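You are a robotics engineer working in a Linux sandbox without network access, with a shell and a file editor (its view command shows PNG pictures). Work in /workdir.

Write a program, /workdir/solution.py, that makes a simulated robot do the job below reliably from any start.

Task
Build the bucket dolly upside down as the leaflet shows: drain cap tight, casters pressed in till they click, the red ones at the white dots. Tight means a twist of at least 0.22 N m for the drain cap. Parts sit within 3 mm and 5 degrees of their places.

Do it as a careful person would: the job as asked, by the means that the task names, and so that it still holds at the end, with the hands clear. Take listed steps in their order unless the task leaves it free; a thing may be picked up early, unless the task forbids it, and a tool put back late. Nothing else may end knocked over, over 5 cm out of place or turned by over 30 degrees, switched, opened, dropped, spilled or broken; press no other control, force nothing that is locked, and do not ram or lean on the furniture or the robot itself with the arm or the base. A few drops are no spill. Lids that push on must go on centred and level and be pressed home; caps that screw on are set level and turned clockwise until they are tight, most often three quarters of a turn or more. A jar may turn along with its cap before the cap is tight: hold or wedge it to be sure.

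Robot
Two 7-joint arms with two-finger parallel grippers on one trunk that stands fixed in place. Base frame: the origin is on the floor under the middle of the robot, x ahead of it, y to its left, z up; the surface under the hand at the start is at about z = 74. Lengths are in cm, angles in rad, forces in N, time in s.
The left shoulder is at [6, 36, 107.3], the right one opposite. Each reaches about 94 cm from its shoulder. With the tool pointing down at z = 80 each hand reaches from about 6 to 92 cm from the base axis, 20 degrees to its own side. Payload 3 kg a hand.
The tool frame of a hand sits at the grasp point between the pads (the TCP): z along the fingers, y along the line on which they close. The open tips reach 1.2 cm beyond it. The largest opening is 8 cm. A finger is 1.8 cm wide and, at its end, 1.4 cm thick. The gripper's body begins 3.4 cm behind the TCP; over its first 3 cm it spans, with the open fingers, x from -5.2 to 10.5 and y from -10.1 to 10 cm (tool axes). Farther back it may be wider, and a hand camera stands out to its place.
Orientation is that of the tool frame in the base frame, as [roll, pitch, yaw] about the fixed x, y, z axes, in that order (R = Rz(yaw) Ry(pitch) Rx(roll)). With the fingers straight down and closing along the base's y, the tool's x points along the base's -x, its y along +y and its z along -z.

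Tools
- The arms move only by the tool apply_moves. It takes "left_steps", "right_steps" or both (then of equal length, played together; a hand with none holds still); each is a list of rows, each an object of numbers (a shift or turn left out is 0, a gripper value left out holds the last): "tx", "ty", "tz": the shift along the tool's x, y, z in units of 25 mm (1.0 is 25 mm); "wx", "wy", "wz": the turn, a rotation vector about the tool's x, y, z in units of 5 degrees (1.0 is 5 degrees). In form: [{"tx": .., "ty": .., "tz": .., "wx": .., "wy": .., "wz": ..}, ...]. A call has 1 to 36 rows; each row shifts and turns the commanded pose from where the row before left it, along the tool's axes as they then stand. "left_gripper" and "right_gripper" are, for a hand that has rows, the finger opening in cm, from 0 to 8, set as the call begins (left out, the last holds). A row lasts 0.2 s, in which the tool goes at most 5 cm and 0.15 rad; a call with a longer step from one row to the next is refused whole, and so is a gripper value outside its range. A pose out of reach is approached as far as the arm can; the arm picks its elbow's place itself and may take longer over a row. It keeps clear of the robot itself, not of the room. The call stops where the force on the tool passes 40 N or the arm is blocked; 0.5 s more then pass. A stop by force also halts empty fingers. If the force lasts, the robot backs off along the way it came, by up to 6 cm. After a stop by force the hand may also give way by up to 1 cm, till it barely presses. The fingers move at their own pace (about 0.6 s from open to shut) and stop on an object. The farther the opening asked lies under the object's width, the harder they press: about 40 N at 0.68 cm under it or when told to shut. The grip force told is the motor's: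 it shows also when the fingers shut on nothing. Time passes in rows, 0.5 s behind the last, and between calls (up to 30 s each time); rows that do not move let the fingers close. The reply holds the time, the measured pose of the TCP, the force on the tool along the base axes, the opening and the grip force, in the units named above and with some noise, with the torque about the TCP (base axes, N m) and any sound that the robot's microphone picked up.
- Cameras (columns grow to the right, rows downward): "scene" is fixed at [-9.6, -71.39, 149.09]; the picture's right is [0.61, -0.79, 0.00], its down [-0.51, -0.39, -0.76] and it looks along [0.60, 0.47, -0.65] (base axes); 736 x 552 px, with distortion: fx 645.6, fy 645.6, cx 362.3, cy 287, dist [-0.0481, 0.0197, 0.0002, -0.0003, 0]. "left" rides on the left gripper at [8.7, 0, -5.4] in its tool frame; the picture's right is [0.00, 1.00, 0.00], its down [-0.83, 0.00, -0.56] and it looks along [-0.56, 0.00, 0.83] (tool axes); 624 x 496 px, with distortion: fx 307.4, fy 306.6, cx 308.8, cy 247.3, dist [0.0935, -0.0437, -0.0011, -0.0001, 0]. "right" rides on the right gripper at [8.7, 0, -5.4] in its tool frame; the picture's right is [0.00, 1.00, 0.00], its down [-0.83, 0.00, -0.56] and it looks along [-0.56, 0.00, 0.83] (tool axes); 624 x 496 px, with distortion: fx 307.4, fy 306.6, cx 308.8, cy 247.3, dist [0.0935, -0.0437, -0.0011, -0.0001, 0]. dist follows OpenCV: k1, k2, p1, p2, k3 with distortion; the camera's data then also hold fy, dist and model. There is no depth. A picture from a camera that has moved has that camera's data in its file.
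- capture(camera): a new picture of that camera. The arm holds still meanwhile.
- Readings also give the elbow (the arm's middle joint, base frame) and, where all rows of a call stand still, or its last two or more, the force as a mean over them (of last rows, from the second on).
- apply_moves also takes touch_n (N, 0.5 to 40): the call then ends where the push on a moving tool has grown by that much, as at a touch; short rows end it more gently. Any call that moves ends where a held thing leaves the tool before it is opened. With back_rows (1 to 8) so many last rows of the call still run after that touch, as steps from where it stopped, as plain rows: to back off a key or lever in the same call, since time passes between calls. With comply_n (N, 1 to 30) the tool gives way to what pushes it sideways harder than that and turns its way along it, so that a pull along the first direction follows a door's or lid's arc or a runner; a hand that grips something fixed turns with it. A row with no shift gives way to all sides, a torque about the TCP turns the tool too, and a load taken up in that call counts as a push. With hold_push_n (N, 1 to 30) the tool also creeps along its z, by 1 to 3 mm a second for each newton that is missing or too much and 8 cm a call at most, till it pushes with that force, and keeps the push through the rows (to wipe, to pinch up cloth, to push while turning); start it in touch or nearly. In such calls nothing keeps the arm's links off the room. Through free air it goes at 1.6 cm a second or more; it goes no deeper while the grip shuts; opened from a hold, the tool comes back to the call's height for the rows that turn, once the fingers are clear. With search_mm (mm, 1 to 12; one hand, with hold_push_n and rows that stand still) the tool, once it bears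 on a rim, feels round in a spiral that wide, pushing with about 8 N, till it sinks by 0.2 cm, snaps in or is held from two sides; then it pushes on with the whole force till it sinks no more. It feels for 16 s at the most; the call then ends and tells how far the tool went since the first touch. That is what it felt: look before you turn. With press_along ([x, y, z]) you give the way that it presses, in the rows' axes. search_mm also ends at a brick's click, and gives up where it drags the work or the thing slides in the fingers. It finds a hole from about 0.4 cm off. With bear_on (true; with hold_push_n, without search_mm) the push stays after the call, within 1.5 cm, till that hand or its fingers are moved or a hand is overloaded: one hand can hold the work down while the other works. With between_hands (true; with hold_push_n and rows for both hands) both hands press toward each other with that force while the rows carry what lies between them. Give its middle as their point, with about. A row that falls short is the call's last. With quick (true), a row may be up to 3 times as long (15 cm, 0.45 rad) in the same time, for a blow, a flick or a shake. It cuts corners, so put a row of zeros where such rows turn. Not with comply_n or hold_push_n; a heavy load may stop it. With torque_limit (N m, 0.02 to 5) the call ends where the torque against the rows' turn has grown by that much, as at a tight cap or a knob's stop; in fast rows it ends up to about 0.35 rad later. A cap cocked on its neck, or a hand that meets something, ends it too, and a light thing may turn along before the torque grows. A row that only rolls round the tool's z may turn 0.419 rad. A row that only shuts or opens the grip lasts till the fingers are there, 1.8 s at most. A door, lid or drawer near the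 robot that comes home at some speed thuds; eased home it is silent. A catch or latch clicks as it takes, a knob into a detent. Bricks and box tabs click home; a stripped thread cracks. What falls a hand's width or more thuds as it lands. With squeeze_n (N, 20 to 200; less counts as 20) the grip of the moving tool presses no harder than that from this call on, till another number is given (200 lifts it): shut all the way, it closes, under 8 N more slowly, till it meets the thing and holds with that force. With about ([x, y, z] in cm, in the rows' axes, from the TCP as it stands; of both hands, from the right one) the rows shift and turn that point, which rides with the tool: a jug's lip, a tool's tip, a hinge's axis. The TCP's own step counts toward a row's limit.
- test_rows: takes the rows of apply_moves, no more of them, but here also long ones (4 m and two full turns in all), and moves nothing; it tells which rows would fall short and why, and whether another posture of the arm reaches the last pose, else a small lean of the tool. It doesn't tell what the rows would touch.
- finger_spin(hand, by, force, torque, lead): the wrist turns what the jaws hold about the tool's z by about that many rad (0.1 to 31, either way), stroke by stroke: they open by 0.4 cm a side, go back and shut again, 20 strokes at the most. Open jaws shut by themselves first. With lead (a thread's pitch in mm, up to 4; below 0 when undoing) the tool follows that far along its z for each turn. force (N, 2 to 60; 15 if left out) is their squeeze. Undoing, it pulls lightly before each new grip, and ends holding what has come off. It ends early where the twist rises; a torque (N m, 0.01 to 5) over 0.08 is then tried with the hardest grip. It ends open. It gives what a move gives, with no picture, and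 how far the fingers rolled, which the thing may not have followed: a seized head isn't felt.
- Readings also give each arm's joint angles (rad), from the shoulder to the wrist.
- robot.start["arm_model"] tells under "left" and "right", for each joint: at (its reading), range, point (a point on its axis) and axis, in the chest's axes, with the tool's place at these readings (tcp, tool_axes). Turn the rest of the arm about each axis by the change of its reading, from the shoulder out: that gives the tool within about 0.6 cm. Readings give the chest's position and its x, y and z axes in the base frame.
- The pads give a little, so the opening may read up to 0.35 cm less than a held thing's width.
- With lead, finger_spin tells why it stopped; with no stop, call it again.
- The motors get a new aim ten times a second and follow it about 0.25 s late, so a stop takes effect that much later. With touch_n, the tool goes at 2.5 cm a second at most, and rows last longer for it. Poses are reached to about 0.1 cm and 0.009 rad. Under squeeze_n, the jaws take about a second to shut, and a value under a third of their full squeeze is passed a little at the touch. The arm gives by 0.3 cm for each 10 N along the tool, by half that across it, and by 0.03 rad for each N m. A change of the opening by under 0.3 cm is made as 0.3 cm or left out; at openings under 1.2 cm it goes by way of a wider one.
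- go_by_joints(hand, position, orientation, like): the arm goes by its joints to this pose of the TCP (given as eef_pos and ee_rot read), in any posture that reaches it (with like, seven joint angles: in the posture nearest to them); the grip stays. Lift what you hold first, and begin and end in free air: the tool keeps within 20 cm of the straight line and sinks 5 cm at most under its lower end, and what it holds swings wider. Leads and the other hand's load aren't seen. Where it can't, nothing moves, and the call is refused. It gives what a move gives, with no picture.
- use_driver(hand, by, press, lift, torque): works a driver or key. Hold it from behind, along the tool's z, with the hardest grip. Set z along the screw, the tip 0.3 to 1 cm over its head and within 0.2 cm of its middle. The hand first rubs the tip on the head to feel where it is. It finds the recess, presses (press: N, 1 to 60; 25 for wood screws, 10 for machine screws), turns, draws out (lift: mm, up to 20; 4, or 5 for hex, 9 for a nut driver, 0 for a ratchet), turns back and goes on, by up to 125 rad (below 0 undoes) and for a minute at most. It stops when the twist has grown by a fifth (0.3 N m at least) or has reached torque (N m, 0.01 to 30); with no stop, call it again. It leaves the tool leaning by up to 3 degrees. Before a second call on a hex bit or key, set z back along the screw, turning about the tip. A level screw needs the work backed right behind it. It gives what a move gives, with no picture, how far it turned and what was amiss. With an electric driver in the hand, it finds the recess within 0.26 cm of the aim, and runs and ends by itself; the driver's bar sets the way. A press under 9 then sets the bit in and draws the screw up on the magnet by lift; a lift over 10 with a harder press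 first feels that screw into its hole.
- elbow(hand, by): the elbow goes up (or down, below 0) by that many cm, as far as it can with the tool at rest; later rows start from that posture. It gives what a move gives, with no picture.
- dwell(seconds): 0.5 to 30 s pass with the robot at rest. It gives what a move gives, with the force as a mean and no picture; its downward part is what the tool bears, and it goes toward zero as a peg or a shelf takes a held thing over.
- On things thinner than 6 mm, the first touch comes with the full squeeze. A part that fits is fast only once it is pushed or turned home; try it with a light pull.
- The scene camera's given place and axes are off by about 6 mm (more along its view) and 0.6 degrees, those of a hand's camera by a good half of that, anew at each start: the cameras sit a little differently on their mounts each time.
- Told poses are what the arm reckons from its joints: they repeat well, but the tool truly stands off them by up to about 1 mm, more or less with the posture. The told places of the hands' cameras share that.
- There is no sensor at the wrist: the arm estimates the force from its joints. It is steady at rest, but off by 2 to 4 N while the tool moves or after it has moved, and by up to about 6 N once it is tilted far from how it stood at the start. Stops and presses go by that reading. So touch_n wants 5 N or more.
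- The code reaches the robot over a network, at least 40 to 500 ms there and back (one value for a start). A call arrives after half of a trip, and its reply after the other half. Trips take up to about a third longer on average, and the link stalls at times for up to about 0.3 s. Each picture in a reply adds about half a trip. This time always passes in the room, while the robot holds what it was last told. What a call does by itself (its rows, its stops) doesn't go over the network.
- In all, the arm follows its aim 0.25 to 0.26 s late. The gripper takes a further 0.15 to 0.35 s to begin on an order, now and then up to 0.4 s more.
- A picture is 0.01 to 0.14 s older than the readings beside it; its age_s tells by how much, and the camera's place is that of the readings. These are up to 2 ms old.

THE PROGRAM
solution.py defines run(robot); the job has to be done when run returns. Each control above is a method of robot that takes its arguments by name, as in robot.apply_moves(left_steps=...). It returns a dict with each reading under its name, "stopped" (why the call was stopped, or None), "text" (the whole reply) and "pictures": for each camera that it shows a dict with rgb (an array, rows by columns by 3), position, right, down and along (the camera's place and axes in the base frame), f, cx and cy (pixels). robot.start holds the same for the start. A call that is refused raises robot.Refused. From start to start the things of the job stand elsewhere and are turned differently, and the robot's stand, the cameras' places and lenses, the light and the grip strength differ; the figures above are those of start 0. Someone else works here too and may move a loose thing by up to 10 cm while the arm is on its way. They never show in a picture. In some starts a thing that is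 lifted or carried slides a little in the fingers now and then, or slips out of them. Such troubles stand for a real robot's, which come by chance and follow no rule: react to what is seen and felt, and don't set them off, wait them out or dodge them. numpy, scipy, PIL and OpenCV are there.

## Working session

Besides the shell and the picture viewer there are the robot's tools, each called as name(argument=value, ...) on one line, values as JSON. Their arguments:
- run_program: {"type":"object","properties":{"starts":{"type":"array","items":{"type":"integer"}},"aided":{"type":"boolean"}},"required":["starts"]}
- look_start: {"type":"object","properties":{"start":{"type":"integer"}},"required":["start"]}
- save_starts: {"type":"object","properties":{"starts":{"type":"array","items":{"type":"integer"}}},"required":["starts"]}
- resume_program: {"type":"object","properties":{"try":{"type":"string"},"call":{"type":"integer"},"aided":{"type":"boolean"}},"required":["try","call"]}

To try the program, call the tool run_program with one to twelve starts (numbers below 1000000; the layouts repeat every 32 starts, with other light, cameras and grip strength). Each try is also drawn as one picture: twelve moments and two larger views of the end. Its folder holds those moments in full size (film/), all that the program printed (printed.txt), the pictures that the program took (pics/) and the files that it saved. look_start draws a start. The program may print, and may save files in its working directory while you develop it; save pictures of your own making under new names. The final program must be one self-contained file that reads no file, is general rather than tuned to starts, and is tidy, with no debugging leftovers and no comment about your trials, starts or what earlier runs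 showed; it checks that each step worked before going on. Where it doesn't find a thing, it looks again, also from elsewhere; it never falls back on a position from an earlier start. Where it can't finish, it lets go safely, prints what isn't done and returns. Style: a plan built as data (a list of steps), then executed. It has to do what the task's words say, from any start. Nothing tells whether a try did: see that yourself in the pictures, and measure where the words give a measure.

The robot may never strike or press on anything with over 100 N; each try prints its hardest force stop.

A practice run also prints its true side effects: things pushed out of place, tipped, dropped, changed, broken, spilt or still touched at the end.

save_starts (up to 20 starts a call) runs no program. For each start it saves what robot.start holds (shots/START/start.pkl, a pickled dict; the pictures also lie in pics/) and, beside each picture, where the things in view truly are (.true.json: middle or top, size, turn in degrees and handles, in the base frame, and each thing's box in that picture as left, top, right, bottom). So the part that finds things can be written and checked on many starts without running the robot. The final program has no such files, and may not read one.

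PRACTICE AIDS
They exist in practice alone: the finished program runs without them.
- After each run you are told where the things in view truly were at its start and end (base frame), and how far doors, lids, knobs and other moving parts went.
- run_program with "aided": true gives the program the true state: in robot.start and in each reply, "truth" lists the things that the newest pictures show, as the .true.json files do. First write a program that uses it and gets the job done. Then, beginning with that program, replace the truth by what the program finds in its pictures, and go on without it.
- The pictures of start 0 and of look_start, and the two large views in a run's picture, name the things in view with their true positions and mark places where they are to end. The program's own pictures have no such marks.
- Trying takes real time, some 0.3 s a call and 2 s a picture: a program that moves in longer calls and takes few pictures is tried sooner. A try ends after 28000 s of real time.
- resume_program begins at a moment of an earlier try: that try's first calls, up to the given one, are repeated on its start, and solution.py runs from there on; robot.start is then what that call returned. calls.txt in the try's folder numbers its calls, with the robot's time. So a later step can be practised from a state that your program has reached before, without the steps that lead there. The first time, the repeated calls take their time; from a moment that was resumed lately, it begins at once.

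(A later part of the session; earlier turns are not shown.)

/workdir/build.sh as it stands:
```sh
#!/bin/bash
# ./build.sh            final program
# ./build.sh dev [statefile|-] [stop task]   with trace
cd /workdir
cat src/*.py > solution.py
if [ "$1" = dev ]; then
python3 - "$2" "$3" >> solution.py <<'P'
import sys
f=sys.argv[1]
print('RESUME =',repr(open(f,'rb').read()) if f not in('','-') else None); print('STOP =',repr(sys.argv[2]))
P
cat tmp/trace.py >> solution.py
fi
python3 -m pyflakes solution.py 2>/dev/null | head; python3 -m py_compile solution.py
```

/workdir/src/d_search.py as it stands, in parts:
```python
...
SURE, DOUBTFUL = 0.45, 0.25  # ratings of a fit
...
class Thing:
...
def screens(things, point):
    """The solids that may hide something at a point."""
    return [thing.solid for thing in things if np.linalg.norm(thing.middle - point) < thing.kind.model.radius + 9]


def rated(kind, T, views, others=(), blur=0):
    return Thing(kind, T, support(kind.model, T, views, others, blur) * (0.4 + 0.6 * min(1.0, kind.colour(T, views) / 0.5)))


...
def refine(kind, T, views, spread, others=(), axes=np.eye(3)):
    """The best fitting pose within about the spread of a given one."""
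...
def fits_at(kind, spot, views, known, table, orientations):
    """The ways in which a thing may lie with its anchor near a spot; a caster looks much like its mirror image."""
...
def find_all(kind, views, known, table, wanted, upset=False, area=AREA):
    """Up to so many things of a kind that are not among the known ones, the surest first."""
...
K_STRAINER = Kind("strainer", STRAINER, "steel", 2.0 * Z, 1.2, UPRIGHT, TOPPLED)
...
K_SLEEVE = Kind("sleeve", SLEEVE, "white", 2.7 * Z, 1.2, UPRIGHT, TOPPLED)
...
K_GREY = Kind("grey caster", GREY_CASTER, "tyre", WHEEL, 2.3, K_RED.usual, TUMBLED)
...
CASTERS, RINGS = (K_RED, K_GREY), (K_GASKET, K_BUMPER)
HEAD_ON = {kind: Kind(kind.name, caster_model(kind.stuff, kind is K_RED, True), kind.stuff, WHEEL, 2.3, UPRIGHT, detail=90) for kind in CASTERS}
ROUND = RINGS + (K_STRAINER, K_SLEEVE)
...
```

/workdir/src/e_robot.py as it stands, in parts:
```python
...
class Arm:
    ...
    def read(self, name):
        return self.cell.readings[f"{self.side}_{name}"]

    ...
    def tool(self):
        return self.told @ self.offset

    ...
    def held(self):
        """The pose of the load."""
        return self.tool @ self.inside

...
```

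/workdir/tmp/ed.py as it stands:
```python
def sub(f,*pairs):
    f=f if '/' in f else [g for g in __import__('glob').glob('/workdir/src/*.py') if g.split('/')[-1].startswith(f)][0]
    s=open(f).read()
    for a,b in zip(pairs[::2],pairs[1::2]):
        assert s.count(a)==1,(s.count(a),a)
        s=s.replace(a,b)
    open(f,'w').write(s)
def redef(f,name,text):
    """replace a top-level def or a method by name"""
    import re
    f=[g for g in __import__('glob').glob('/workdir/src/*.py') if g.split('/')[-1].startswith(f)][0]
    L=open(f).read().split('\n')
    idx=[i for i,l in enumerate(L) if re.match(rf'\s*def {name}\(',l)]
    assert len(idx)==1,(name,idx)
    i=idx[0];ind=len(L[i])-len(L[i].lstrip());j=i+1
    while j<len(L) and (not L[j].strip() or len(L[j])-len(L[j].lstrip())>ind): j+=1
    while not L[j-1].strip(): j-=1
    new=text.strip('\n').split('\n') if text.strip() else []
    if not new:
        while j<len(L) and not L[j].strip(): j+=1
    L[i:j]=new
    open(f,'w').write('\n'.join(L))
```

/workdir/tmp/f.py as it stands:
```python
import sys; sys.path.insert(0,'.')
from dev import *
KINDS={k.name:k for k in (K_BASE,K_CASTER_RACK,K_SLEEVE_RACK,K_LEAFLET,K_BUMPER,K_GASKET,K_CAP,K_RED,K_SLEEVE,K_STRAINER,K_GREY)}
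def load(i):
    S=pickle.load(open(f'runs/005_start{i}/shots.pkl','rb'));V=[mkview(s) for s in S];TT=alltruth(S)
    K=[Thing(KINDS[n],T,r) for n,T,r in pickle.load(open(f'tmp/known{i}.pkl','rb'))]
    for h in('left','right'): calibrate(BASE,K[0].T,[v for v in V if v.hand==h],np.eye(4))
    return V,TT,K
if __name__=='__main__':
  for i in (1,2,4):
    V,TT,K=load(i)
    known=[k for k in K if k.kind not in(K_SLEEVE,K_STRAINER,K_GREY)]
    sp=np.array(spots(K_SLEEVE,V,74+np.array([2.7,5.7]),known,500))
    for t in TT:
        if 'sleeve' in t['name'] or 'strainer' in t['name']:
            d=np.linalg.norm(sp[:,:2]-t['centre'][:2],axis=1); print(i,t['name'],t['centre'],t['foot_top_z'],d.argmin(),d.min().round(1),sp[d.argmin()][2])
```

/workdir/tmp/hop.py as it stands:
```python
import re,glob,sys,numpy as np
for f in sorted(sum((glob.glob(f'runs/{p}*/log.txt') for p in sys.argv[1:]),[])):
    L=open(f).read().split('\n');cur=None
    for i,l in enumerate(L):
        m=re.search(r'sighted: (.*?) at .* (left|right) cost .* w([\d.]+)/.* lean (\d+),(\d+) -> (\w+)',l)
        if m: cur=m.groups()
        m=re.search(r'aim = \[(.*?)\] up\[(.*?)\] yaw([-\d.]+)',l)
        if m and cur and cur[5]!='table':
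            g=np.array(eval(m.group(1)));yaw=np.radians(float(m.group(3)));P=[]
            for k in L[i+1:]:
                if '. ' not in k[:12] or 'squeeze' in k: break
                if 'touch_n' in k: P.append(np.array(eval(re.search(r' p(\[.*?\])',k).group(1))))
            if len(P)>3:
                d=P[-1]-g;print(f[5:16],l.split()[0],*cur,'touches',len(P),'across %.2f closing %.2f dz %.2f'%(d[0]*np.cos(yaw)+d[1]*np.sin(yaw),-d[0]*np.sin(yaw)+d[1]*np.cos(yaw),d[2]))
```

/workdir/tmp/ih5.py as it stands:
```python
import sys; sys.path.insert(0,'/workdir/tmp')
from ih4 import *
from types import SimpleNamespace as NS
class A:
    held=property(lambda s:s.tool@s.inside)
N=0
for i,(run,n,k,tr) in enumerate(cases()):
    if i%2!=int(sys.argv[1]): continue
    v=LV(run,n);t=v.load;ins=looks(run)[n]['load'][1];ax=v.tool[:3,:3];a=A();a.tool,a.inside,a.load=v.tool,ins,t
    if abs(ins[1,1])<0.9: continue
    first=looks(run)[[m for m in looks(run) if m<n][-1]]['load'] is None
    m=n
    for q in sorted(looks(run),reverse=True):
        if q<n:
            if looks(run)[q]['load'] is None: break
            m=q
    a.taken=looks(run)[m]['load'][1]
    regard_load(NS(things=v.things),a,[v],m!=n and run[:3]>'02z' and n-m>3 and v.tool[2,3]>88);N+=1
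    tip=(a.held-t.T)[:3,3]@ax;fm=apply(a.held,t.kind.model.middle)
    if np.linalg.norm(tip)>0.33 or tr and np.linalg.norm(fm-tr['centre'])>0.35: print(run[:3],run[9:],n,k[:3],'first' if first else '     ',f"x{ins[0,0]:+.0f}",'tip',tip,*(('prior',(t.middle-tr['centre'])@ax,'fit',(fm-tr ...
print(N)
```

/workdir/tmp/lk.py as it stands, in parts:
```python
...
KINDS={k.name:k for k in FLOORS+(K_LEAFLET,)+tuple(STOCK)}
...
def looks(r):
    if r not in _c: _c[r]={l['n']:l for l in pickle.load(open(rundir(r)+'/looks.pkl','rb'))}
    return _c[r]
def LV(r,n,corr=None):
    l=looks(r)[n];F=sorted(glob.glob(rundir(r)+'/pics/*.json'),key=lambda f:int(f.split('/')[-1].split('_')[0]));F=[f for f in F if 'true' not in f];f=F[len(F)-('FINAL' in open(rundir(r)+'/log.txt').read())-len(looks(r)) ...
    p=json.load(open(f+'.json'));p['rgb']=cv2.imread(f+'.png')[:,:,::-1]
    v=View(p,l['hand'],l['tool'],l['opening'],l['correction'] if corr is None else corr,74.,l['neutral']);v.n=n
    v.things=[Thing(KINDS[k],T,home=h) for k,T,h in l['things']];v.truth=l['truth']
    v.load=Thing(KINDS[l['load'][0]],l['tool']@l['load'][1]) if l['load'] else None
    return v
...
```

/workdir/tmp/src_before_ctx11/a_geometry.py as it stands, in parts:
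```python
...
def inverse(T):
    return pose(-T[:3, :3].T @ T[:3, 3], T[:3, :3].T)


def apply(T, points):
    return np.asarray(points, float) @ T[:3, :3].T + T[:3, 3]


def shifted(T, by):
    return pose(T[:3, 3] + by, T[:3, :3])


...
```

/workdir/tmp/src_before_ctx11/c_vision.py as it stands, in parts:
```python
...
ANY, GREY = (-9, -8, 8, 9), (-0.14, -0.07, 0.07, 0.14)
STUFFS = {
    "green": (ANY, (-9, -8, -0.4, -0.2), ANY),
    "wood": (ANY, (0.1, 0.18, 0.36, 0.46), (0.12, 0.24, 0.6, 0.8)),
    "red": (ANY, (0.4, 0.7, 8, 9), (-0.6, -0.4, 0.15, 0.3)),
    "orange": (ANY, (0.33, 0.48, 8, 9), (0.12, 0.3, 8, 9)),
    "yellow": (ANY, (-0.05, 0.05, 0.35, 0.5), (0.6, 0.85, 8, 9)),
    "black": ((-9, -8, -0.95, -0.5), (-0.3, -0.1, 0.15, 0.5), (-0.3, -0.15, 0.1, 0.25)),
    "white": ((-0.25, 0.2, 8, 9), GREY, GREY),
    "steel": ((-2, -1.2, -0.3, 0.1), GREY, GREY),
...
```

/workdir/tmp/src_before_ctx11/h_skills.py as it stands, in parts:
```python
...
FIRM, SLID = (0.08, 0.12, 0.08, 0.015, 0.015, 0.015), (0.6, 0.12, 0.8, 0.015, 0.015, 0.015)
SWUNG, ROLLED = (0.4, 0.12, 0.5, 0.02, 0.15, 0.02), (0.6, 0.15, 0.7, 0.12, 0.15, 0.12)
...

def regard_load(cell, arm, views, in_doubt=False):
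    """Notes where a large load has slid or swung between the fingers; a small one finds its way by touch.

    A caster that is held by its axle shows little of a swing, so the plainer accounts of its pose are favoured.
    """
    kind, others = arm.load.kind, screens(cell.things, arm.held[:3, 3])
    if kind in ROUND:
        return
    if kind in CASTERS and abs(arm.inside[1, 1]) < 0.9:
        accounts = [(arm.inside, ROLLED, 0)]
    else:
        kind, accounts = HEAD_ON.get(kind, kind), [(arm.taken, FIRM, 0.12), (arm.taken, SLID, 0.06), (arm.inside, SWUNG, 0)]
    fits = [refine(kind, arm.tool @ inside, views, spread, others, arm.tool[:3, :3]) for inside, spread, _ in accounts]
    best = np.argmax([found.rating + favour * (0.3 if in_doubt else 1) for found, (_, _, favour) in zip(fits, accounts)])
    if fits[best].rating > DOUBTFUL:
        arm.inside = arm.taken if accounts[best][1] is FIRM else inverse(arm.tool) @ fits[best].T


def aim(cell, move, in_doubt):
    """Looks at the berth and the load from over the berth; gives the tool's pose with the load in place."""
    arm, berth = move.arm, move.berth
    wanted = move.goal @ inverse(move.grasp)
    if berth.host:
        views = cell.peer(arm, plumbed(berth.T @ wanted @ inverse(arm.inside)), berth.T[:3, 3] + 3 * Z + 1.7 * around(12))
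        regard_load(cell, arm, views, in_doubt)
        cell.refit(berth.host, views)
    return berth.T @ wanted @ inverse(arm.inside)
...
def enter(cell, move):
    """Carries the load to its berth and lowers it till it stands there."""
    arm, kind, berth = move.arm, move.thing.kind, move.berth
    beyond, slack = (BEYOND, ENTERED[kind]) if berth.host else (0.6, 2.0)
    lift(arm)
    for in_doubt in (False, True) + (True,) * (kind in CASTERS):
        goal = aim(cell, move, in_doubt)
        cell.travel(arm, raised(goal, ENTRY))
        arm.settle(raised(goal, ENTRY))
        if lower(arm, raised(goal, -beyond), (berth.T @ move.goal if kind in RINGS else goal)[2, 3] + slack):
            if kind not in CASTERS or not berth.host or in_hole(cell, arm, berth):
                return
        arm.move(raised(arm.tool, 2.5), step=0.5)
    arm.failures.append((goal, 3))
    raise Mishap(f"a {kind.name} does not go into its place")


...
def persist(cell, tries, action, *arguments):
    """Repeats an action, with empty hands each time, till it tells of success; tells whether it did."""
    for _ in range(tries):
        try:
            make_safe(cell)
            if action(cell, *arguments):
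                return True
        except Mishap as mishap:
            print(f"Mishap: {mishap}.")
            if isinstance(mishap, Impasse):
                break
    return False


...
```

```bash
cd /workdir; export OMP_NUM_THREADS=1; cat > tmp/q5.py <<'E'
import sys; sys.path.insert(0,'/workdir/tmp')
from cs import *
runs=sorted(d.split('/')[-1] for d in glob.glob('/workdir/runs/03[012]_start*'))[int(sys.argv[1])::2]
for r in runs:
    ns=list(looks(r));st=sorted(glob.glob(f'/workdir/runs/{r}/state*.pkl'))
    if not st: continue
    n0=[n for n in ns if len(looks(r)[n]['things'])>=22]
    if not n0: continue
    last=looks(r)[n0[0]];corr={looks(r)[n]['hand']:looks(r)[n]['correction'] for n in ns}
    th=[Thing(KINDS[k],T) for k,T,h in last['things']]
    known=[t for t in th if t.kind not in (K_SLEEVE,K_STRAINER,K_GREY)]
    out=r
    V=[LV(r,n,corr[looks(r)[n]['hand']]) for n in ns[:8]+ns[8:20:3]]
    for ramp in ((-0.25,0.2),(-0.6,-0.1)):
        STUFFS['white']=(ramp+(8,9),GREY,GREY)
        for v in V: v.stuffs.pop('white',None)
        F=find_all(K_SLEEVE,V,known,74.,8)
        near=lambda f:min(th,key=lambda t:np.linalg.norm(t.middle-f.middle))
        out+=' | '+' '.join((f"{f.rating:.2f}" if near(f).kind is K_SLEEVE and np.linalg.norm(near(f).middle-f.middle)<1 else f"[{near(f).kind.name[:3] if np.linalg.norm(near(f).middle-f.middle)<5 else '-'}{f.rating:.2f}]") for f in F)
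    print(out,flush=True)
E
(timeout 560 python3 tmp/q5.py 0 > tmp/o0.txt 2>&1 & timeout 560 python3 tmp/q5.py 1 > tmp/o1.txt 2>&1; wait); cat tmp/o0.txt tmp/o1.txt
```

```text
030_start16 | 0.81 0.78 0.78 0.77 0.75 | 0.82 0.78 0.77 0.77 0.75 [str0.28]
030_start21 | 0.81 0.77 0.76 0.75 0.67 [gre0.30] | 0.81 0.77 0.77 0.75 0.67 [gre0.34] [str0.31]
030_start23 | 0.81 0.79 0.78 0.78 0.72 [gre0.35] | 0.81 0.79 0.78 0.78 0.72 [gre0.43] [str0.32]
031_start24 | 0.86 0.80 0.79 0.79 0.64 [str0.28] | 0.85 0.80 0.80 0.79 0.64 [str0.41] [gre0.29]
031_start26 | 0.78 0.78 0.57 0.53 0.52 | 0.78 0.77 0.57 0.53 0.52 [str0.29]
031_start28 | 0.86 0.76 0.72 0.65 0.61 [str0.28] | 0.86 0.75 0.72 0.65 0.61 [str0.40] [gre0.26]
032_start10 | 0.79 0.77 0.74 0.74 0.70 | 0.79 0.77 0.74 0.74 0.70 [str0.27]
032_start12 | 0.83 0.82 0.81 0.81 0.66 [gre0.28] | 0.83 0.82 0.81 0.80 0.66 [str0.40] [gre0.33]
032_start30 | 0.83 0.75 0.75 0.65 0.65 | 0.83 0.75 0.75 0.65 0.65 [str0.29]
030_start17 | 0.87 0.78 0.78 0.76 0.72 | 0.87 0.78 0.77 0.75 0.72 [gre0.26]
030_start22 | 0.95 0.84 0.80 0.64 0.63 [gre0.43] | 0.84 0.83 0.81 0.64 0.63 [gre0.43] [str0.37]
030_start24 | 0.78 0.77 0.76 0.74 0.66 [str0.30] | 0.78 0.77 0.76 0.74 0.66 [str0.42] [gre0.30]
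031_start25 | 0.87 0.82 0.81 0.71 0.67 | 0.87 0.82 0.81 0.70 0.67 [str0.32] [gre0.27]
031_start27 | 0.86 0.80 0.80 0.79 0.78 [str0.32] | 0.86 0.80 0.79 0.79 0.78 [gre0.49] [str0.38]
031_start29 | 0.98 0.82 0.81 0.78 0.73 [str0.28] | 0.98 0.81 0.81 0.78 0.73 [str0.52] [gre0.27]
032_start11 | 0.78 0.77 0.74 0.72 0.65 [str0.31] | 0.78 0.77 0.74 0.74 0.72 [str0.40]
032_start13 | 0.79 0.79 0.77 0.72 0.63 | 0.79 0.79 0.77 0.72 0.64 [gre0.30] [str0.26]
032_start31 | 0.83 0.80 0.76 0.76 0.64 | 0.83 0.80 0.76 0.76 0.63 [str0.33]
```

```bash
cd /workdir; export OMP_NUM_THREADS=1; cat > tmp/q6.py <<'E'
import sys; sys.path.insert(0,'/workdir/tmp')
from cs import *
R=((-0.25,0.2),(-0.4,0.05),(-0.6,-0.1))
def ev(V,T,known,search=False):
    o=[]
    for ramp in R:
        STUFFS['white']=(ramp+(8,9),GREY,GREY)
        for v in V: v.stuffs.pop('white',None)
        o.append(max(f.rating for f in fits_at(K_SLEEVE,apply(T,K_SLEEVE.anchor),V,known,74.,K_SLEEVE.upset)) if search else rated(K_SLEEVE,T,V).rating)
    return np.array(o)
r='032_start10'
for ns in ((438,440,442),(444,446),(459,461,463),(507,509,511)):
    V=[LV(r,n) for n in ns];t=min([t for t in V[0].things if t.kind is K_SLEEVE and not t.home],key=lambda t:np.linalg.norm(t.middle-[71,-35,75.5]))
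    print('inv',ev(V,t.T,[]))
for r in sorted(d.split('/')[-1] for d in glob.glob('/workdir/runs/03[12]_start*')):
    L=open(f'/workdir/runs/{r}/log.txt').read().split('\n');n=[int(l[:4]) for l in L if 'locate = True strainer' in l][0]
    v=LV(r,n);t=[t for t in v.things if t.kind is K_STRAINER][0]
    print(r,'strainer as sleeve',ev([v],t.T,[x for x in v.things if x is not t],True))
E
python3 tmp/q6.py
```

```text
inv [0.36 0.48 0.66]
inv [0.37 0.53 0.64]
inv [0.33 0.44 0.6 ]
inv [0.33 0.43 0.6 ]
031_start24 strainer as sleeve [0.34 0.4  0.52]
031_start25 strainer as sleeve [0.19 0.25 0.4 ]
031_start26 strainer as sleeve [0.19 0.19 0.24]
031_start27 strainer as sleeve [0.2  0.23 0.33]
031_start28 strainer as sleeve [0.2  0.24 0.36]
031_start29 strainer as sleeve [0.21 0.3  0.42]
032_start10 strainer as sleeve [0.21 0.08 0.1 ]
032_start11 strainer as sleeve [0.18 0.2  0.25]
032_start12 strainer as sleeve [0.2  0.26 0.34]
032_start13 strainer as sleeve [0.3  0.39 0.51]
032_start30 strainer as sleeve [0.18 0.22 0.31]
032_start31 strainer as sleeve [0.18 0.2  0.27]
```

```bash
cd /workdir; export OMP_NUM_THREADS=1; sed -i 's/"white": ((-0.25, 0.2, 8, 9)/"white": ((-0.4, 0.05, 8, 9)/' src/c_vision.py; sed -n '/^ 44[0-9]/,/^ 46[5-9]/p' runs/032_start12/log.txt | grep -v "^ *[0-9]* *\. " | cut -c1-230 | tail -22; grep -n "regard_load\b" runs/032_start12/log.txt | tail -8 | cut -c1-150; python3 tmp/hop.py 032
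```

```text
 440      refine = red caster r0.60 [46.93, -3.73, 78.98] up[-0.01, -0.02, 1.0] yaw-87.5 TRUTH d[0.05, 0.14, 0.19] tilt1 yaw-90.0 moved [0.07 0.17 0.26] [ 1.  -1.4  2.6]
 440      refine = red caster r0.69 [46.83, -3.85, 78.9] up[0.0, 0.0, 1.0] yaw-90.1 TRUTH d[-0.05, 0.1, 0.15] tilt1 yaw-90.0 moved [-0.03  0.04  0.18] [-0.1 -0.5 -0. ]
 440      refine = red caster r0.69 [46.84, -3.88, 78.9] up[0.0, 0.01, 1.0] yaw-90.1 TRUTH d[-0.05, 0.11, 0.16] tilt1 yaw-90.0 moved [ 0.   -0.05  0.05] [-0.4  0.  -0. ]
 440     regard_load = in tool: d[-0.02  0.   -0.05] [ 0.1 -0.   0. ]
 440    in_hole = True
 448  carry_out: ===== grey caster into socket 1  real 1262s cpu 134s
 448   sighted: grey caster at [64.  30.3 78.9] left cost 0.5 w3.00/4.30 lean 0,0 -> base [72.6  4.4 78.6]
 450    look left [64.  30.1 86.9]
 452    look left [56.  30.1 87. ]
 452     refine = grey caster r0.49 [63.95, 31.51, 74.51] up[-0.0, 0.01, 1.0] yaw-90.3  moved [-0.03 -0.04  0.09] [-0.4 -0.2 -0.4]
 452    locate = True grey caster r0.45 [63.97, 31.51, 74.41] up[0.0, 0.0, 1.0] yaw-89.6 
 452   sighted = True
 452   take: 
 456   enter: 
 459     look left [69.7  0.1 91.3]
 459     regard_load: PRIOR 
 459      refine = grey caster r0.55 [69.69, 1.67, 84.75] up[-0.01, -0.0, 1.0] yaw-88.1  moved [-0.05  0.13  0.08] [ 0.4 -0.4  2. ]
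 459      refine = grey caster r0.59 [69.83, 1.17, 84.46] up[-0.02, 0.01, 1.0] yaw-87.7  moved [ 0.1  -0.38 -0.21] [-0.5 -1.   2.4]
 459      refine = grey caster r0.68 [69.86, 0.75, 84.44] up[-0.03, 0.11, 0.99] yaw-88.2  moved [ 0.13 -0.8  -0.22] [-6.3 -1.3  2. ]
 459     regard_load = in tool: d[-0.3   0.06  0.11] [-1.4 -6.3 -2. ]
 459     refit = [58.34, 4.42, 74.0] up[-0.0, 0.0, 1.0] yaw-0.1 s0.63
 459    aim = [72.53, 2.97, 85.26] up[-0.02, 0.11, -0.99] yaw87.8 HELD 
1008: 584     regard_load: PRIOR d[0.06, -0.02, 0.12] tilt46 yaw-1.0
1010: 584     regard_load = in tool: d[ 0.07 -0.08  0.06] [0.7 1.5 0.7]
1016: 587     regard_load: PRIOR d[0.02, 0.1, 0.01] tilt0 yaw1.0
1018: 587     regard_load = in tool: d[-0.   -0.04 -0.05] [ 0.8 -1.2  0.7]
1087: 628     regard_load: PRIOR d[0.08, -0.08, 0.17] tilt46 yaw0.0
1089: 628     regard_load = in tool: d[ 0.09 -0.09  0.1 ] [0.2 1.4 0.5]
1096: 632     regard_load: PRIOR d[-0.06, -0.0, -0.0] tilt0 yaw1.0
1098: 632     regard_load = in tool: d[ 0.01  0.01 -0.12] [-0.  -1.8  0.4]
032_start10 369 sleeve right 2.49 0 0 base touches 7 across -0.06 closing -0.06 dz 0.13
032_start11 231 bumper right 1.15 0 0 base touches 7 across -0.00 closing -0.07 dz 2.05
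032_start12 355 sleeve right 2.49 0 0 base touches 8 across -0.07 closing -0.16 dz 0.20
032_start12 459 grey caster left 3.00 0 0 base touches 20 across -0.87 closing -0.11 dz 1.01
032_start12 492 grey caster left 3.00 0 0 base touches 20 across -0.73 closing 0.03 dz 0.88
032_start13 238 bumper right 1.15 0 0 base touches 6 across -0.11 closing -0.13 dz 2.19
032_start13 265 bumper right 1.21 17 17 base touches 4 across -0.13 closing 0.03 dz 2.10
032_start30 371 sleeve right 2.49 22 22 base touches 4 across -0.23 closing 0.05 dz 0.44
032_start31 370 sleeve right 2.49 0 0 base touches 9 across 0.12 closing -0.04 dz 0.22
032_start31 398 sleeve right 2.49 11 11 base touches 9 across 0.09 closing 0.11 dz 0.33
032_start31 555 red caster left 5.00 45 45 base touches 7 across -0.00 closing -0.23 dz 0.57
```

```bash
cd /workdir; export OMP_NUM_THREADS=1; cat tmp/ih4.py | head -30; cat > tmp/e1.py <<'E'
import sys; sys.path.insert(0,'/workdir/tmp')
from ed import *
redef('h','regard_load','''
def regard_load(cell, arm, views, in_doubt=False):
    """Notes where a large load has slid or swung between the fingers; a small one finds its way by touch.

    A caster that is held by its axle shows little of a swing, so that is believed only once it has failed to go in.
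    """
    kind, others = arm.load.kind, screens(cell.things, arm.held[:3, 3])
    if kind in ROUND:
        return

    def account(kind, inside, spread):
        found = refine(kind, arm.tool @ inside, views, spread, others, arm.tool[:3, :3])
        return found.rating, inverse(arm.tool) @ found.T

    if kind in CASTERS and abs(arm.inside[1, 1]) < 0.9:
        rating, inside = account(kind, arm.inside, ROLLED)
    else:
        kind = HEAD_ON.get(kind, kind)
        swung = account(kind, arm.inside, SWUNG)
        moved = shifted(arm.taken, apply(swung[1], kind.anchor) - apply(arm.taken, kind.anchor))
        accounts = [(account(kind, arm.taken, FIRM)[0], arm.taken), account(kind, arm.taken, SLID), account(kind, moved, FIRM), swung]
        favours = (0.04, 0.02, 0.02, 0) if in_doubt else (0.3, 0.22, 0.22, 0)
        rating, inside = accounts[np.argmax([rating + favour for (rating, _), favour in zip(accounts, favours)])]
    if rating > DOUBTFUL:
        arm.inside = inside
''')
sub('h','''    for in_doubt in (False, True) + (True,) * (kind in CASTERS):''','''    for in_doubt in (False, True) + (False,) * (kind in CASTERS):''')
E
(timeout 280 python3 tmp/ih5.py 0 > tmp/o0.txt 2>&1 & timeout 280 python3 tmp/ih5.py 1 > tmp/o1.txt 2>&1; wait); cat tmp/o0.txt tmp/o1.txt | cut -c1-130
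python3 tmp/e1.py; ./build.sh dev; echo AFTER
(timeout 280 python3 tmp/ih5.py 0 > tmp/o0.txt 2>&1 & timeout 280 python3 tmp/ih5.py 1 > tmp/o1.txt 2>&1; wait); cat tmp/o0.txt tmp/o1.txt | cut -c1-130
```

```text
import sys; sys.path.insert(0,'/workdir/tmp')
from ih import *
def cm(tyre, braked, ts=3, inner=1, outer=1, plate=(0.7,1), disc=(1,0,0), side_w=1):
    side = pose(R=np.stack([X, Z, -Y], 1)); axle = pose(WHEEL) @ side
    cheek = [(-1.21, 3.11), (2.17, 3.11), (2.28, 6.7), (1.49, 7.21), (0.63, 6.7), (-1.21, 3.38)]
    solids = [Tube(0.37, 0, 0.15, rims=(1, 0, 0)), Tube(0.5, 0.15, STEM, rims=(0, 0, 1)), Tube(1.46, STEM, 3.11, rims=disc),
              block((-1.21, 2.17), (-1.38, 1.38), (3.11, 3.38), rims=(*plate, 0)),
              Tube(2.5, -0.59, 0.59, 0, axle, tyre,(0,0,ts)), Tube(2.19, -0.98, 0.98, 0, axle, tyre, (side_w, side_w, 0)),
              Prism(cheek, 1.16, 1.38, side, rims=(inner, outer, 0)), Prism(cheek, -1.38, -1.16, side, rims=(outer, inner, 0))]
    if braked: solids.append(block((2.17, 4.54), (-0.93, 0.93), (3.18, 3.6), stuff="black"))
    return Model(solids, 0.2)
def kinds(**k): return {K.name:Kind(K.name,cm(K.stuff,K is K_RED,**k),K.stuff,WHEEL,2.3,UPRIGHT,detail=90) for K in CASTERS}
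def ycases():
    out=[];last=None
    for run,n,k,tr in cases():
        l=looks(run)[n];ins=l['load'][1]
        if abs(ins[1,1])>0.9:
            # first look of a carry only (its prior is that of the grasp)
            prev=[m for m in looks(run) if m<n][-1]
            if looks(run)[prev]['load'] is None: out.append((run,n,k,tr))
    return out
if __name__=='__main__':
    KS=kinds(**eval(f"dict({sys.argv[1]})")) if sys.argv[1]!='old' else KINDS;E=[]
    for run,n,k,tr in ycases():
        v=LV(run,n);t=v.load;ins=looks(run)[n]['load'][1];ax=v.tool[:3,:3];K=KS[k]
        f=refine(K,t.T,[v],(0.6,0.12,0.7,0.02,0.15,0.02),axes=ax);g=refine(K,t.T,[v],(0.08,0.12,0.08,0.015,0.015,0.015),axes=ax)
        tip=(f.T-t.T)[:3,3]@ax;fm=apply(f.T,t.kind.model.middle)
        E.append((*tip,f.rating,g.rating))
        if np.linalg.norm(tip)>0.45: print(run[:3],run[9:],n,k[:3],f"x{ins[0,0]:+.0f} ln{np.degrees(np.arcsin(np.hypot(*ins[:2,2]))):.0f}",f'near {g.rating:.2f} far {f.rating:.2f} tip',tip,*(('prior',(t.middle-tr['centre'])@ax,'fit',(fm-tr['centre'])@ax) if tr else ()))
    E=np.array(E);print(sys.argv[1],len(E),'median',np.median(E,0),'mad',np.median(abs(E-np.median(E,0)),0))
020 1 421 gre first x+1 tip [0. 0. 0.] prior [0.66 0.03 0.01] fit [0.66 0.03 0.01]
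022 5 482 gre       x-1 tip [0. 0. 0.] prior [-0.35 -0.08 -0.06] fit [-0.35 -0.08 -0.06]
029 16 505 red first x-1 tip [-1.04  0.04  1.28] prior [ 0.06  0.03 -1.16] fit [-0.28  0.01 -0.06]
031 24 553 gre       x-1 tip [ 0.31  0.13 -0.16]
031 28 432 red       x-1 tip [ 1.26 -0.24 -0.85] prior [-0.94  0.19  0.7 ] fit [-0.07  0.05 -0.04]
47
020 1 348 red first x-1 tip [ 0.29  0.02 -0.33] prior [ 0.02  0.08 -0.07] fit [ 0.24  0.08 -0.38]
020 1 467 gre       x+1 tip [-0.65 -0.    0.38] prior [ 0.69 -0.05 -0.41] fit [0.71 0.05 0.22]
020 1 602 gre first x-1 tip [ 0.24 -0.03 -0.25] prior [-0.2   0.01 -0.05] fit [-0.07 -0.   -0.27]
022 5 436 gre first x-1 tip [-0.51  0.24  0.15] prior [-0.32 -0.05 -0.  ] fit [-0.41  0.01  0.05]
024 15 485 gre first x-1 tip [ 0.28 -0.14 -0.37] prior [-0.11 -0.04  0.13] fit [ 0.08 -0.17 -0.15]
030 16 490 gre first x-1 tip [-0.27  0.07 -0.25]
030 23 497 red first x+1 tip [ 0.17 -0.26  1.44] prior [-0.16  0.03 -1.58] fit [ 0.13 -0.05 -0.08]
031 24 583 gre       x-1 tip [ 0.36  0.11 -0.15]
031 28 426 red       x-1 tip [ 0.93 -0.27 -0.83] prior [-0.93  0.2   0.8 ] fit [-0.05  0.04 -0.02]
41
AFTER
020 1 421 gre first x+1 tip [0. 0. 0.] prior [0.66 0.03 0.01] fit [0.66 0.03 0.01]
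022 5 482 gre       x-1 tip [0. 0. 0.] prior [-0.35 -0.08 -0.06] fit [-0.35 -0.08 -0.06]
029 16 505 red first x-1 tip [-0.05 -0.06  1.13] prior [ 0.06  0.03 -1.16] fit [ 0.02 -0.06 -0.02]
031 24 553 gre       x-1 tip [ 1.13 -0.03 -0.3 ]
031 28 432 red       x-1 tip [ 1.26 -0.24 -0.85] prior [-0.94  0.19  0.7 ] fit [-0.07  0.05 -0.04]
47
020 1 348 red first x-1 tip [ 0.26 -0.01 -0.3 ] prior [ 0.02  0.08 -0.07] fit [ 0.21  0.07 -0.35]
020 1 467 gre       x+1 tip [0.45 0.23 0.91] prior [ 0.69 -0.05 -0.41] fit [1.01 0.12 0.47]
024 15 485 gre first x-1 tip [ 0.28 -0.14 -0.37] prior [-0.11 -0.04  0.13] fit [ 0.08 -0.17 -0.15]
030 23 497 red first x+1 tip [ 0.17 -0.26  1.44] prior [-0.16  0.03 -1.58] fit [ 0.13 -0.05 -0.08]
031 24 583 gre       x-1 tip [ 1.17 -0.05 -0.28]
031 28 426 red       x-1 tip [ 0.93 -0.27 -0.83] prior [-0.93  0.2   0.8 ] fit [-0.05  0.04 -0.02]
41
```

```bash
cd /workdir; export OMP_NUM_THREADS=1; cat > tmp/e1.py <<'E'
import sys; sys.path.insert(0,'/workdir/tmp')
from ed import *
sub('h','''        except Mishap as mishap:
            print(f"Mishap: {mishap}.")''','''        except (Mishap, ValueError) as mishap:  # the latter comes from a fit that has nothing to go by
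            print(f"Mishap: {mishap}.")''')
sub('../tmp/trace.py' if 0 else '/workdir/tmp/trace.py','''            raise
        finally''','''            raise
        except ValueError as m:
            if not getattr(m, 'told', 0): L('MISHAP VALUEERROR', traceback.format_exc()); m.told = 1
            raise
        finally''')
E
python3 tmp/e1.py; ./build.sh dev; time timeout 550 python3 tmp/mock.py 0 1 2 3 2>&1 | tail -15
```

```text
The dolly is built.
0 392 52.76626753807068
The dolly is built.
1 377 36.204148054122925
The dolly is built.
2 361 31.526150226593018
The dolly is built.
3 389 33.56505489349365
real	2m34.646s
user	2m28.877s
sys	0m10.548s
```

run_program(starts=[10,11,14,45,32,33], aided=true)

```text
start 10: the program ran to its end; ended at 1262 s after 571 calls; force stops 0; side effects: none; picture: runs/033_start10/film.png
truly, at the start (base frame, cm): rubber bumper middle [56.5, -37.7, 74.8], turned -177.0 degrees; caster sleeve middle [83.7, -32.7, 75.5], turned -66.0 degrees; rubber bumper middle [61.3, -46.3, 74.8], turned 52.0 degrees; caster sleeve middle [88.9, -12.8, 75.5], turned -168.0 degrees; rubber bumper middle [65.0, -38.0, 74.8], turned -90.0 degrees; caster sleeve middle [52.7, -48.3, 75.5], turned 141.0 degrees; rubber bumper middle [58.1, -57.9, 74.8], turned 109.0 degrees; caster sleeve middle [77.8, -59.2, 75.5], turned 162.0 degrees; rubber bumper middle [74.8, -40.1, 74.8], turned 72.0 degrees; caster sleeve middle [70.7, -53.2, 75.5], turned -145.0 degrees; drain strainer middle [92.6, -47.6, 75.2], turned 145.0 degrees; drain gasket middle [89.4, -38.4, 74.4], turned 178.0 degrees; plain caster middle [56.0, 26.7, 78.3], turned -4.0 degrees; plain caster middle [69.0, 29.2, 78.8], turned -90.0 degrees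; braked caster middle [64.6, 13.1, 75.5], turned 145.0 degrees; braked caster middle [85.9, 30.3, 75.5], turned -178.0 degrees
truly, at the end (base frame, cm): rubber bumper middle [72.7, -19.7, 78.2], turned -173.0 degrees; rubber bumper middle [56.7, -15.0, 78.2], turned 74.0 degrees; caster sleeve middle [72.7, -19.5, 79.5], turned 141.0 degrees; rubber bumper middle [56.0, 1.6, 78.2], turned -103.0 degrees; caster sleeve middle [82.0, -5.7, 79.5], turned 16.0 degrees; rubber bumper middle [82.0, -5.7, 78.2], turned -57.0 degrees; rubber bumper middle [71.6, 7.4, 78.2], turned 147.0 degrees; drain gasket middle [67.6, -6.3, 77.8], turned -102.0 degrees; plain caster middle [82.0, -7.0, 83.1], turned -87.0 degrees; plain caster middle [71.7, 6.2, 83.1], turned -87.0 degrees; braked caster middle [56.0, 0.1, 83.1], turned -88.0 degrees; braked caster middle [56.7, -16.6, 83.1], turned -88.0 degrees; plain caster middle [72.7, -20.8, 83.1], turned -88.0 degrees; drain cap middle [67.8, -6.3, 80.1], turned -36.0 degrees
The dolly is built.

start 11: the program ran to its end; ended at 1482 s after 668 calls; force stops 0; side effects: none; picture: runs/033_start11/film.png
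truly, at the start (base frame, cm): rubber bumper middle [49.8, -33.0, 74.8], turned -178.0 degrees; caster sleeve middle [58.7, -30.9, 75.5], turned -153.0 degrees; rubber bumper middle [54.0, -42.2, 74.8], turned 67.0 degrees; caster sleeve middle [85.2, -5.4, 75.5], turned -28.0 degrees; rubber bumper middle [62.2, -53.4, 74.8], turned -95.0 degrees; caster sleeve middle [85.5, -15.5, 75.5], turned 4.0 degrees; rubber bumper middle [87.4, -42.6, 74.8], turned 127.0 degrees; caster sleeve middle [54.5, -20.7, 75.5], turned 18.0 degrees; rubber bumper middle [70.1, -29.6, 74.8], turned 169.0 degrees; caster sleeve middle [83.5, -30.5, 75.5], turned -39.0 degrees; drain strainer middle [65.6, -38.1, 75.2], turned -77.0 degrees; drain gasket middle [66.8, -41.0, 74.4], turned -113.0 degrees; plain caster middle [56.1, 46.0, 75.5], turned -148.0 degrees; plain caster middle [68.5, 34.7, 78.3], turned 147.0 degrees; braked caster middle [59.0, 24.9, 78.8], turned -90.0 degrees; braked caster middle [90.6, 34.0, 75.5], turned 168.0 degrees
truly, at the end (base frame, cm): rubber bumper middle [51.6, -9.2, 78.2], turned -163.0 degrees; caster sleeve middle [77.3, -0.7, 79.5], turned 126.0 degrees; rubber bumper middle [51.6, 7.5, 78.2], turned 123.0 degrees; caster sleeve middle [67.6, -14.2, 79.5], turned -83.0 degrees; rubber bumper middle [67.5, 12.8, 78.2], turned 63.0 degrees; caster sleeve middle [51.7, -9.1, 79.5], turned 126.0 degrees; rubber bumper middle [67.5, -14.3, 78.2], turned 158.0 degrees; caster sleeve middle [67.5, 12.8, 79.5], turned 54.0 degrees; rubber bumper middle [77.4, -0.8, 78.2], turned 118.0 degrees; caster sleeve middle [51.7, 7.5, 79.5], turned 9.0 degrees; drain gasket middle [63.1, -0.9, 77.8], turned -101.0 degrees; plain caster middle [67.6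, -15.5, 83.1], turned -90.0 degrees; plain caster middle [67.5, 11.5, 83.1], turned -90.0 degrees; braked caster middle [51.6, 6.0, 83.1], turned -90.0 degrees; braked caster middle [51.7, -10.7, 83.1], turned -90.0 degrees; plain caster middle [77.3, -2.0, 83.1], turned -90.0 degrees
Mishap: the left hand was stopped on its way: stopped in row 5 (left hand): the held thing left the tool; the commanded pose is now the measured one.
The dolly is built.

start 14: the program ran to its end; ended at 1477 s after 659 calls; force stops 0; side effects: none; picture: runs/033_start14/film.png
truly, at the start (base frame, cm): rubber bumper middle [73.8, -45.0, 74.8], turned 56.0 degrees; caster sleeve middle [51.6, -28.9, 75.5], turned 55.0 degrees; rubber bumper middle [47.7, -37.8, 74.8], turned 148.0 degrees; caster sleeve middle [49.7, -48.0, 75.5], turned 124.0 degrees; rubber bumper middle [88.3, -35.8, 74.8], turned -171.0 degrees; caster sleeve middle [45.0, -26.2, 75.5], turned 127.0 degrees; rubber bumper middle [84.6, -26.4, 74.8], turned -166.0 degrees; caster sleeve middle [62.1, -54.3, 75.5], turned 29.0 degrees; rubber bumper middle [63.9, -35.1, 74.8], turned -91.0 degrees; caster sleeve middle [85.9, -0.4, 75.5], turned 70.0 degrees; drain strainer middle [86.7, -13.3, 75.2], turned -171.0 degrees; drain gasket middle [56.0, -38.7, 74.4], turned -137.0 degrees; plain caster middle [52.0, 42.4, 75.5], turned 47.0 degrees; plain caster middle [64.0, 34.2, 78.8], turned -90.0 degrees; braked caster middle [59.0, 24.9, 78.8], turned -90.0 degrees; braked caster middle [84.9, 24.1, 75.5], turned 157.0 degrees
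truly, at the end (base frame, cm): rubber bumper middle [77.6, 0.0, 78.2], turned -2.0 degrees; rubber bumper middle [52.2, -9.6, 78.2], turned -163.0 degrees; rubber bumper middle [68.4, -13.9, 78.2], turned -80.0 degrees; rubber bumper middle [67.0, 13.1, 78.2], turned 45.0 degrees; plain caster middle [68.5, -15.2, 83.1], turned -87.0 degrees; plain caster middle [77.6, -1.2, 83.1], turned -87.0 degrees; braked caster middle [51.6, 5.6, 83.1], turned -87.0 degrees; braked caster middle [52.4, -11.1, 83.1], turned -87.0 degrees; plain caster middle [67.2, 11.8, 83.1], turned -87.0 degrees
Mishap: the grasp of a gasket failed.
Mishap: a grey caster slipped out of the fingers.
The dolly is built.

start 45: the program ran to its end; ended at 1589 s after 656 calls; force stops 0; side effects: none; picture: runs/033_start45/film.png
truly, at the start (base frame, cm): rubber bumper middle [53.6, -39.7, 74.8], turned -81.0 degrees; caster sleeve middle [70.2, -37.6, 75.5], turned 180.0 degrees; rubber bumper middle [85.7, -55.8, 74.8], turned -52.0 degrees; caster sleeve middle [94.7, -38.7, 75.5], turned -171.0 degrees; rubber bumper middle [61.8, -60.3, 74.8], turned -107.0 degrees; caster sleeve middle [60.6, -51.7, 75.5], turned 102.0 degrees; rubber bumper middle [65.4, -44.1, 74.8], turned -111.0 degrees; caster sleeve middle [58.3, -46.8, 75.5], turned -57.0 degrees; rubber bumper middle [71.0, -56.2, 74.8], turned -41.0 degrees; caster sleeve middle [63.0, -37.1, 75.5], turned -151.0 degrees; drain strainer middle [89.4, -19.2, 75.2], turned -94.0 degrees; drain gasket middle [89.0, -28.5, 74.4], turned -72.0 degrees; plain caster middle [67.1, 40.4, 75.5], turned -120.0 degrees; plain caster middle [69.0, 29.2, 78.8], turned -90.0 degrees; braked caster middle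 [61.5, 12.4, 75.5], turned 149.0 degrees; braked caster middle [87.4, 28.0, 75.5], turned -135.0 degrees
truly, at the end (base frame, cm): rubber bumper middle [83.3, -4.8, 78.2], turned -151.0 degrees; rubber bumper middle [74.2, -18.8, 78.2], turned -47.0 degrees; caster sleeve middle [74.3, -18.8, 79.5], turned -103.0 degrees; rubber bumper middle [72.6, 8.2, 78.2], turned 40.0 degrees; rubber bumper middle [57.2, 2.0, 78.2], turned -110.0 degrees; rubber bumper middle [58.1, -14.7, 78.2], turned -54.0 degrees; plain caster middle [72.7, 6.9, 83.1], turned -86.0 degrees; plain caster middle [83.4, -6.0, 83.1], turned -86.0 degrees; braked caster middle [57.2, 0.5, 83.1], turned -87.0 degrees; braked caster middle [58.2, -16.2, 83.1], turned -86.0 degrees; plain caster middle [74.4, -20.0, 83.1], turned -86.0 degrees; drain cap middle [69.1, -5.6, 80.1], turned -49.0 degrees
Mishap: the right hand was stopped on its way: stopped in row 1 (right hand): the held thing left the tool; the commanded pose is now the measured one.
Mishap: a strainer did not come away: stopped in row 5 (right hand): the held thing left the tool; the commanded pose is now the measured one.
The dolly is built.

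start 32: the program ran to its end; ended at 1419 s after 610 calls; force stops 0; side effects: none; picture: runs/033_start32/film.png
truly, at the start (base frame, cm): rubber bumper middle [64.4, -59.9, 74.8], turned 141.0 degrees; caster sleeve middle [63.2, -42.7, 75.5], turned 51.0 degrees; rubber bumper middle [52.6, -49.1, 74.8], turned 168.0 degrees; caster sleeve middle [73.4, -45.6, 75.5], turned 144.0 degrees; rubber bumper middle [51.7, -40.8, 74.8], turned -10.0 degrees; caster sleeve middle [43.5, -42.9, 75.5], turned -46.0 degrees; rubber bumper middle [44.9, -61.7, 74.8], turned -59.0 degrees; caster sleeve middle [39.9, -27.3, 75.5], turned 163.0 degrees; rubber bumper middle [55.0, -61.4, 74.8], turned -62.0 degrees; caster sleeve middle [69.1, -41.0, 75.5], turned 92.0 degrees; drain strainer middle [59.2, -49.3, 75.2], turned 113.0 degrees; drain gasket middle [86.5, -53.2, 74.4], turned -100.0 degrees; plain caster middle [42.5, 18.0, 75.5], turned 151.0 degrees; plain caster middle [45.5, 33.2, 75.5], turned -65.0 degrees; braked caster middle [54.0, 14.9, 78.8], turned -90.0 degrees; braked caster middle [71.1, 21.8, 78.8], turned 140.0 degrees
truly, at the end (base frame, cm): rubber bumper middle [72.4, -9.8, 78.2], turned 177.0 degrees; rubber bumper middle [63.1, -23.7, 78.2], turned -4.0 degrees; caster sleeve middle [63.1, -23.7, 79.5], turned -21.0 degrees; rubber bumper middle [62.0, 3.2, 78.2], turned 98.0 degrees; plain caster middle [63.2, -25.0, 83.1], turned -87.0 degrees; plain caster middle [62.0, 2.0, 83.1], turned -88.0 degrees; braked caster middle [46.4, -4.1, 83.1], turned -88.0 degrees; plain caster middle [72.4, -11.1, 83.1], turned -88.0 degrees
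The dolly is built.

start 33: the program ran to its end; ended at 1224 s after 543 calls; force stops 0; side effects: none; picture: runs/033_start33/film.png
truly, at the start (base frame, cm): rubber bumper middle [48.7, -48.4, 74.8], turned -53.0 degrees; caster sleeve middle [64.3, -35.1, 75.5], turned 137.0 degrees; rubber bumper middle [47.7, -28.0, 74.8], turned -11.0 degrees; caster sleeve middle [51.5, -19.5, 75.8], turned -90.0 degrees; rubber bumper middle [60.7, -27.3, 74.8], turned -73.0 degrees; caster sleeve middle [44.1, -37.7, 75.5], turned 158.0 degrees; rubber bumper middle [77.7, -33.3, 74.8], turned -178.0 degrees; caster sleeve middle [53.9, -29.8, 75.5], turned 98.0 degrees; rubber bumper middle [69.0, -27.3, 74.8], turned 93.0 degrees; caster sleeve middle [55.4, -38.4, 75.5], turned -2.0 degrees; drain strainer middle [79.6, 4.4, 75.2], turned 133.0 degrees; drain gasket middle [84.3, -21.9, 74.4], turned -152.0 degrees; plain caster middle [49.0, 39.2, 78.8], turned -90.0 degrees; plain caster middle [59.7, 50.9, 75.5], turned -155.0 degrees; braked caster middle [54.0, 29.9, 78.8], turned -90.0 degrees; braked caster middle [84.0, 34.8, 75.5], turned 97.0 degrees
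truly, at the end (base frame, cm): 
The dolly is built.
```

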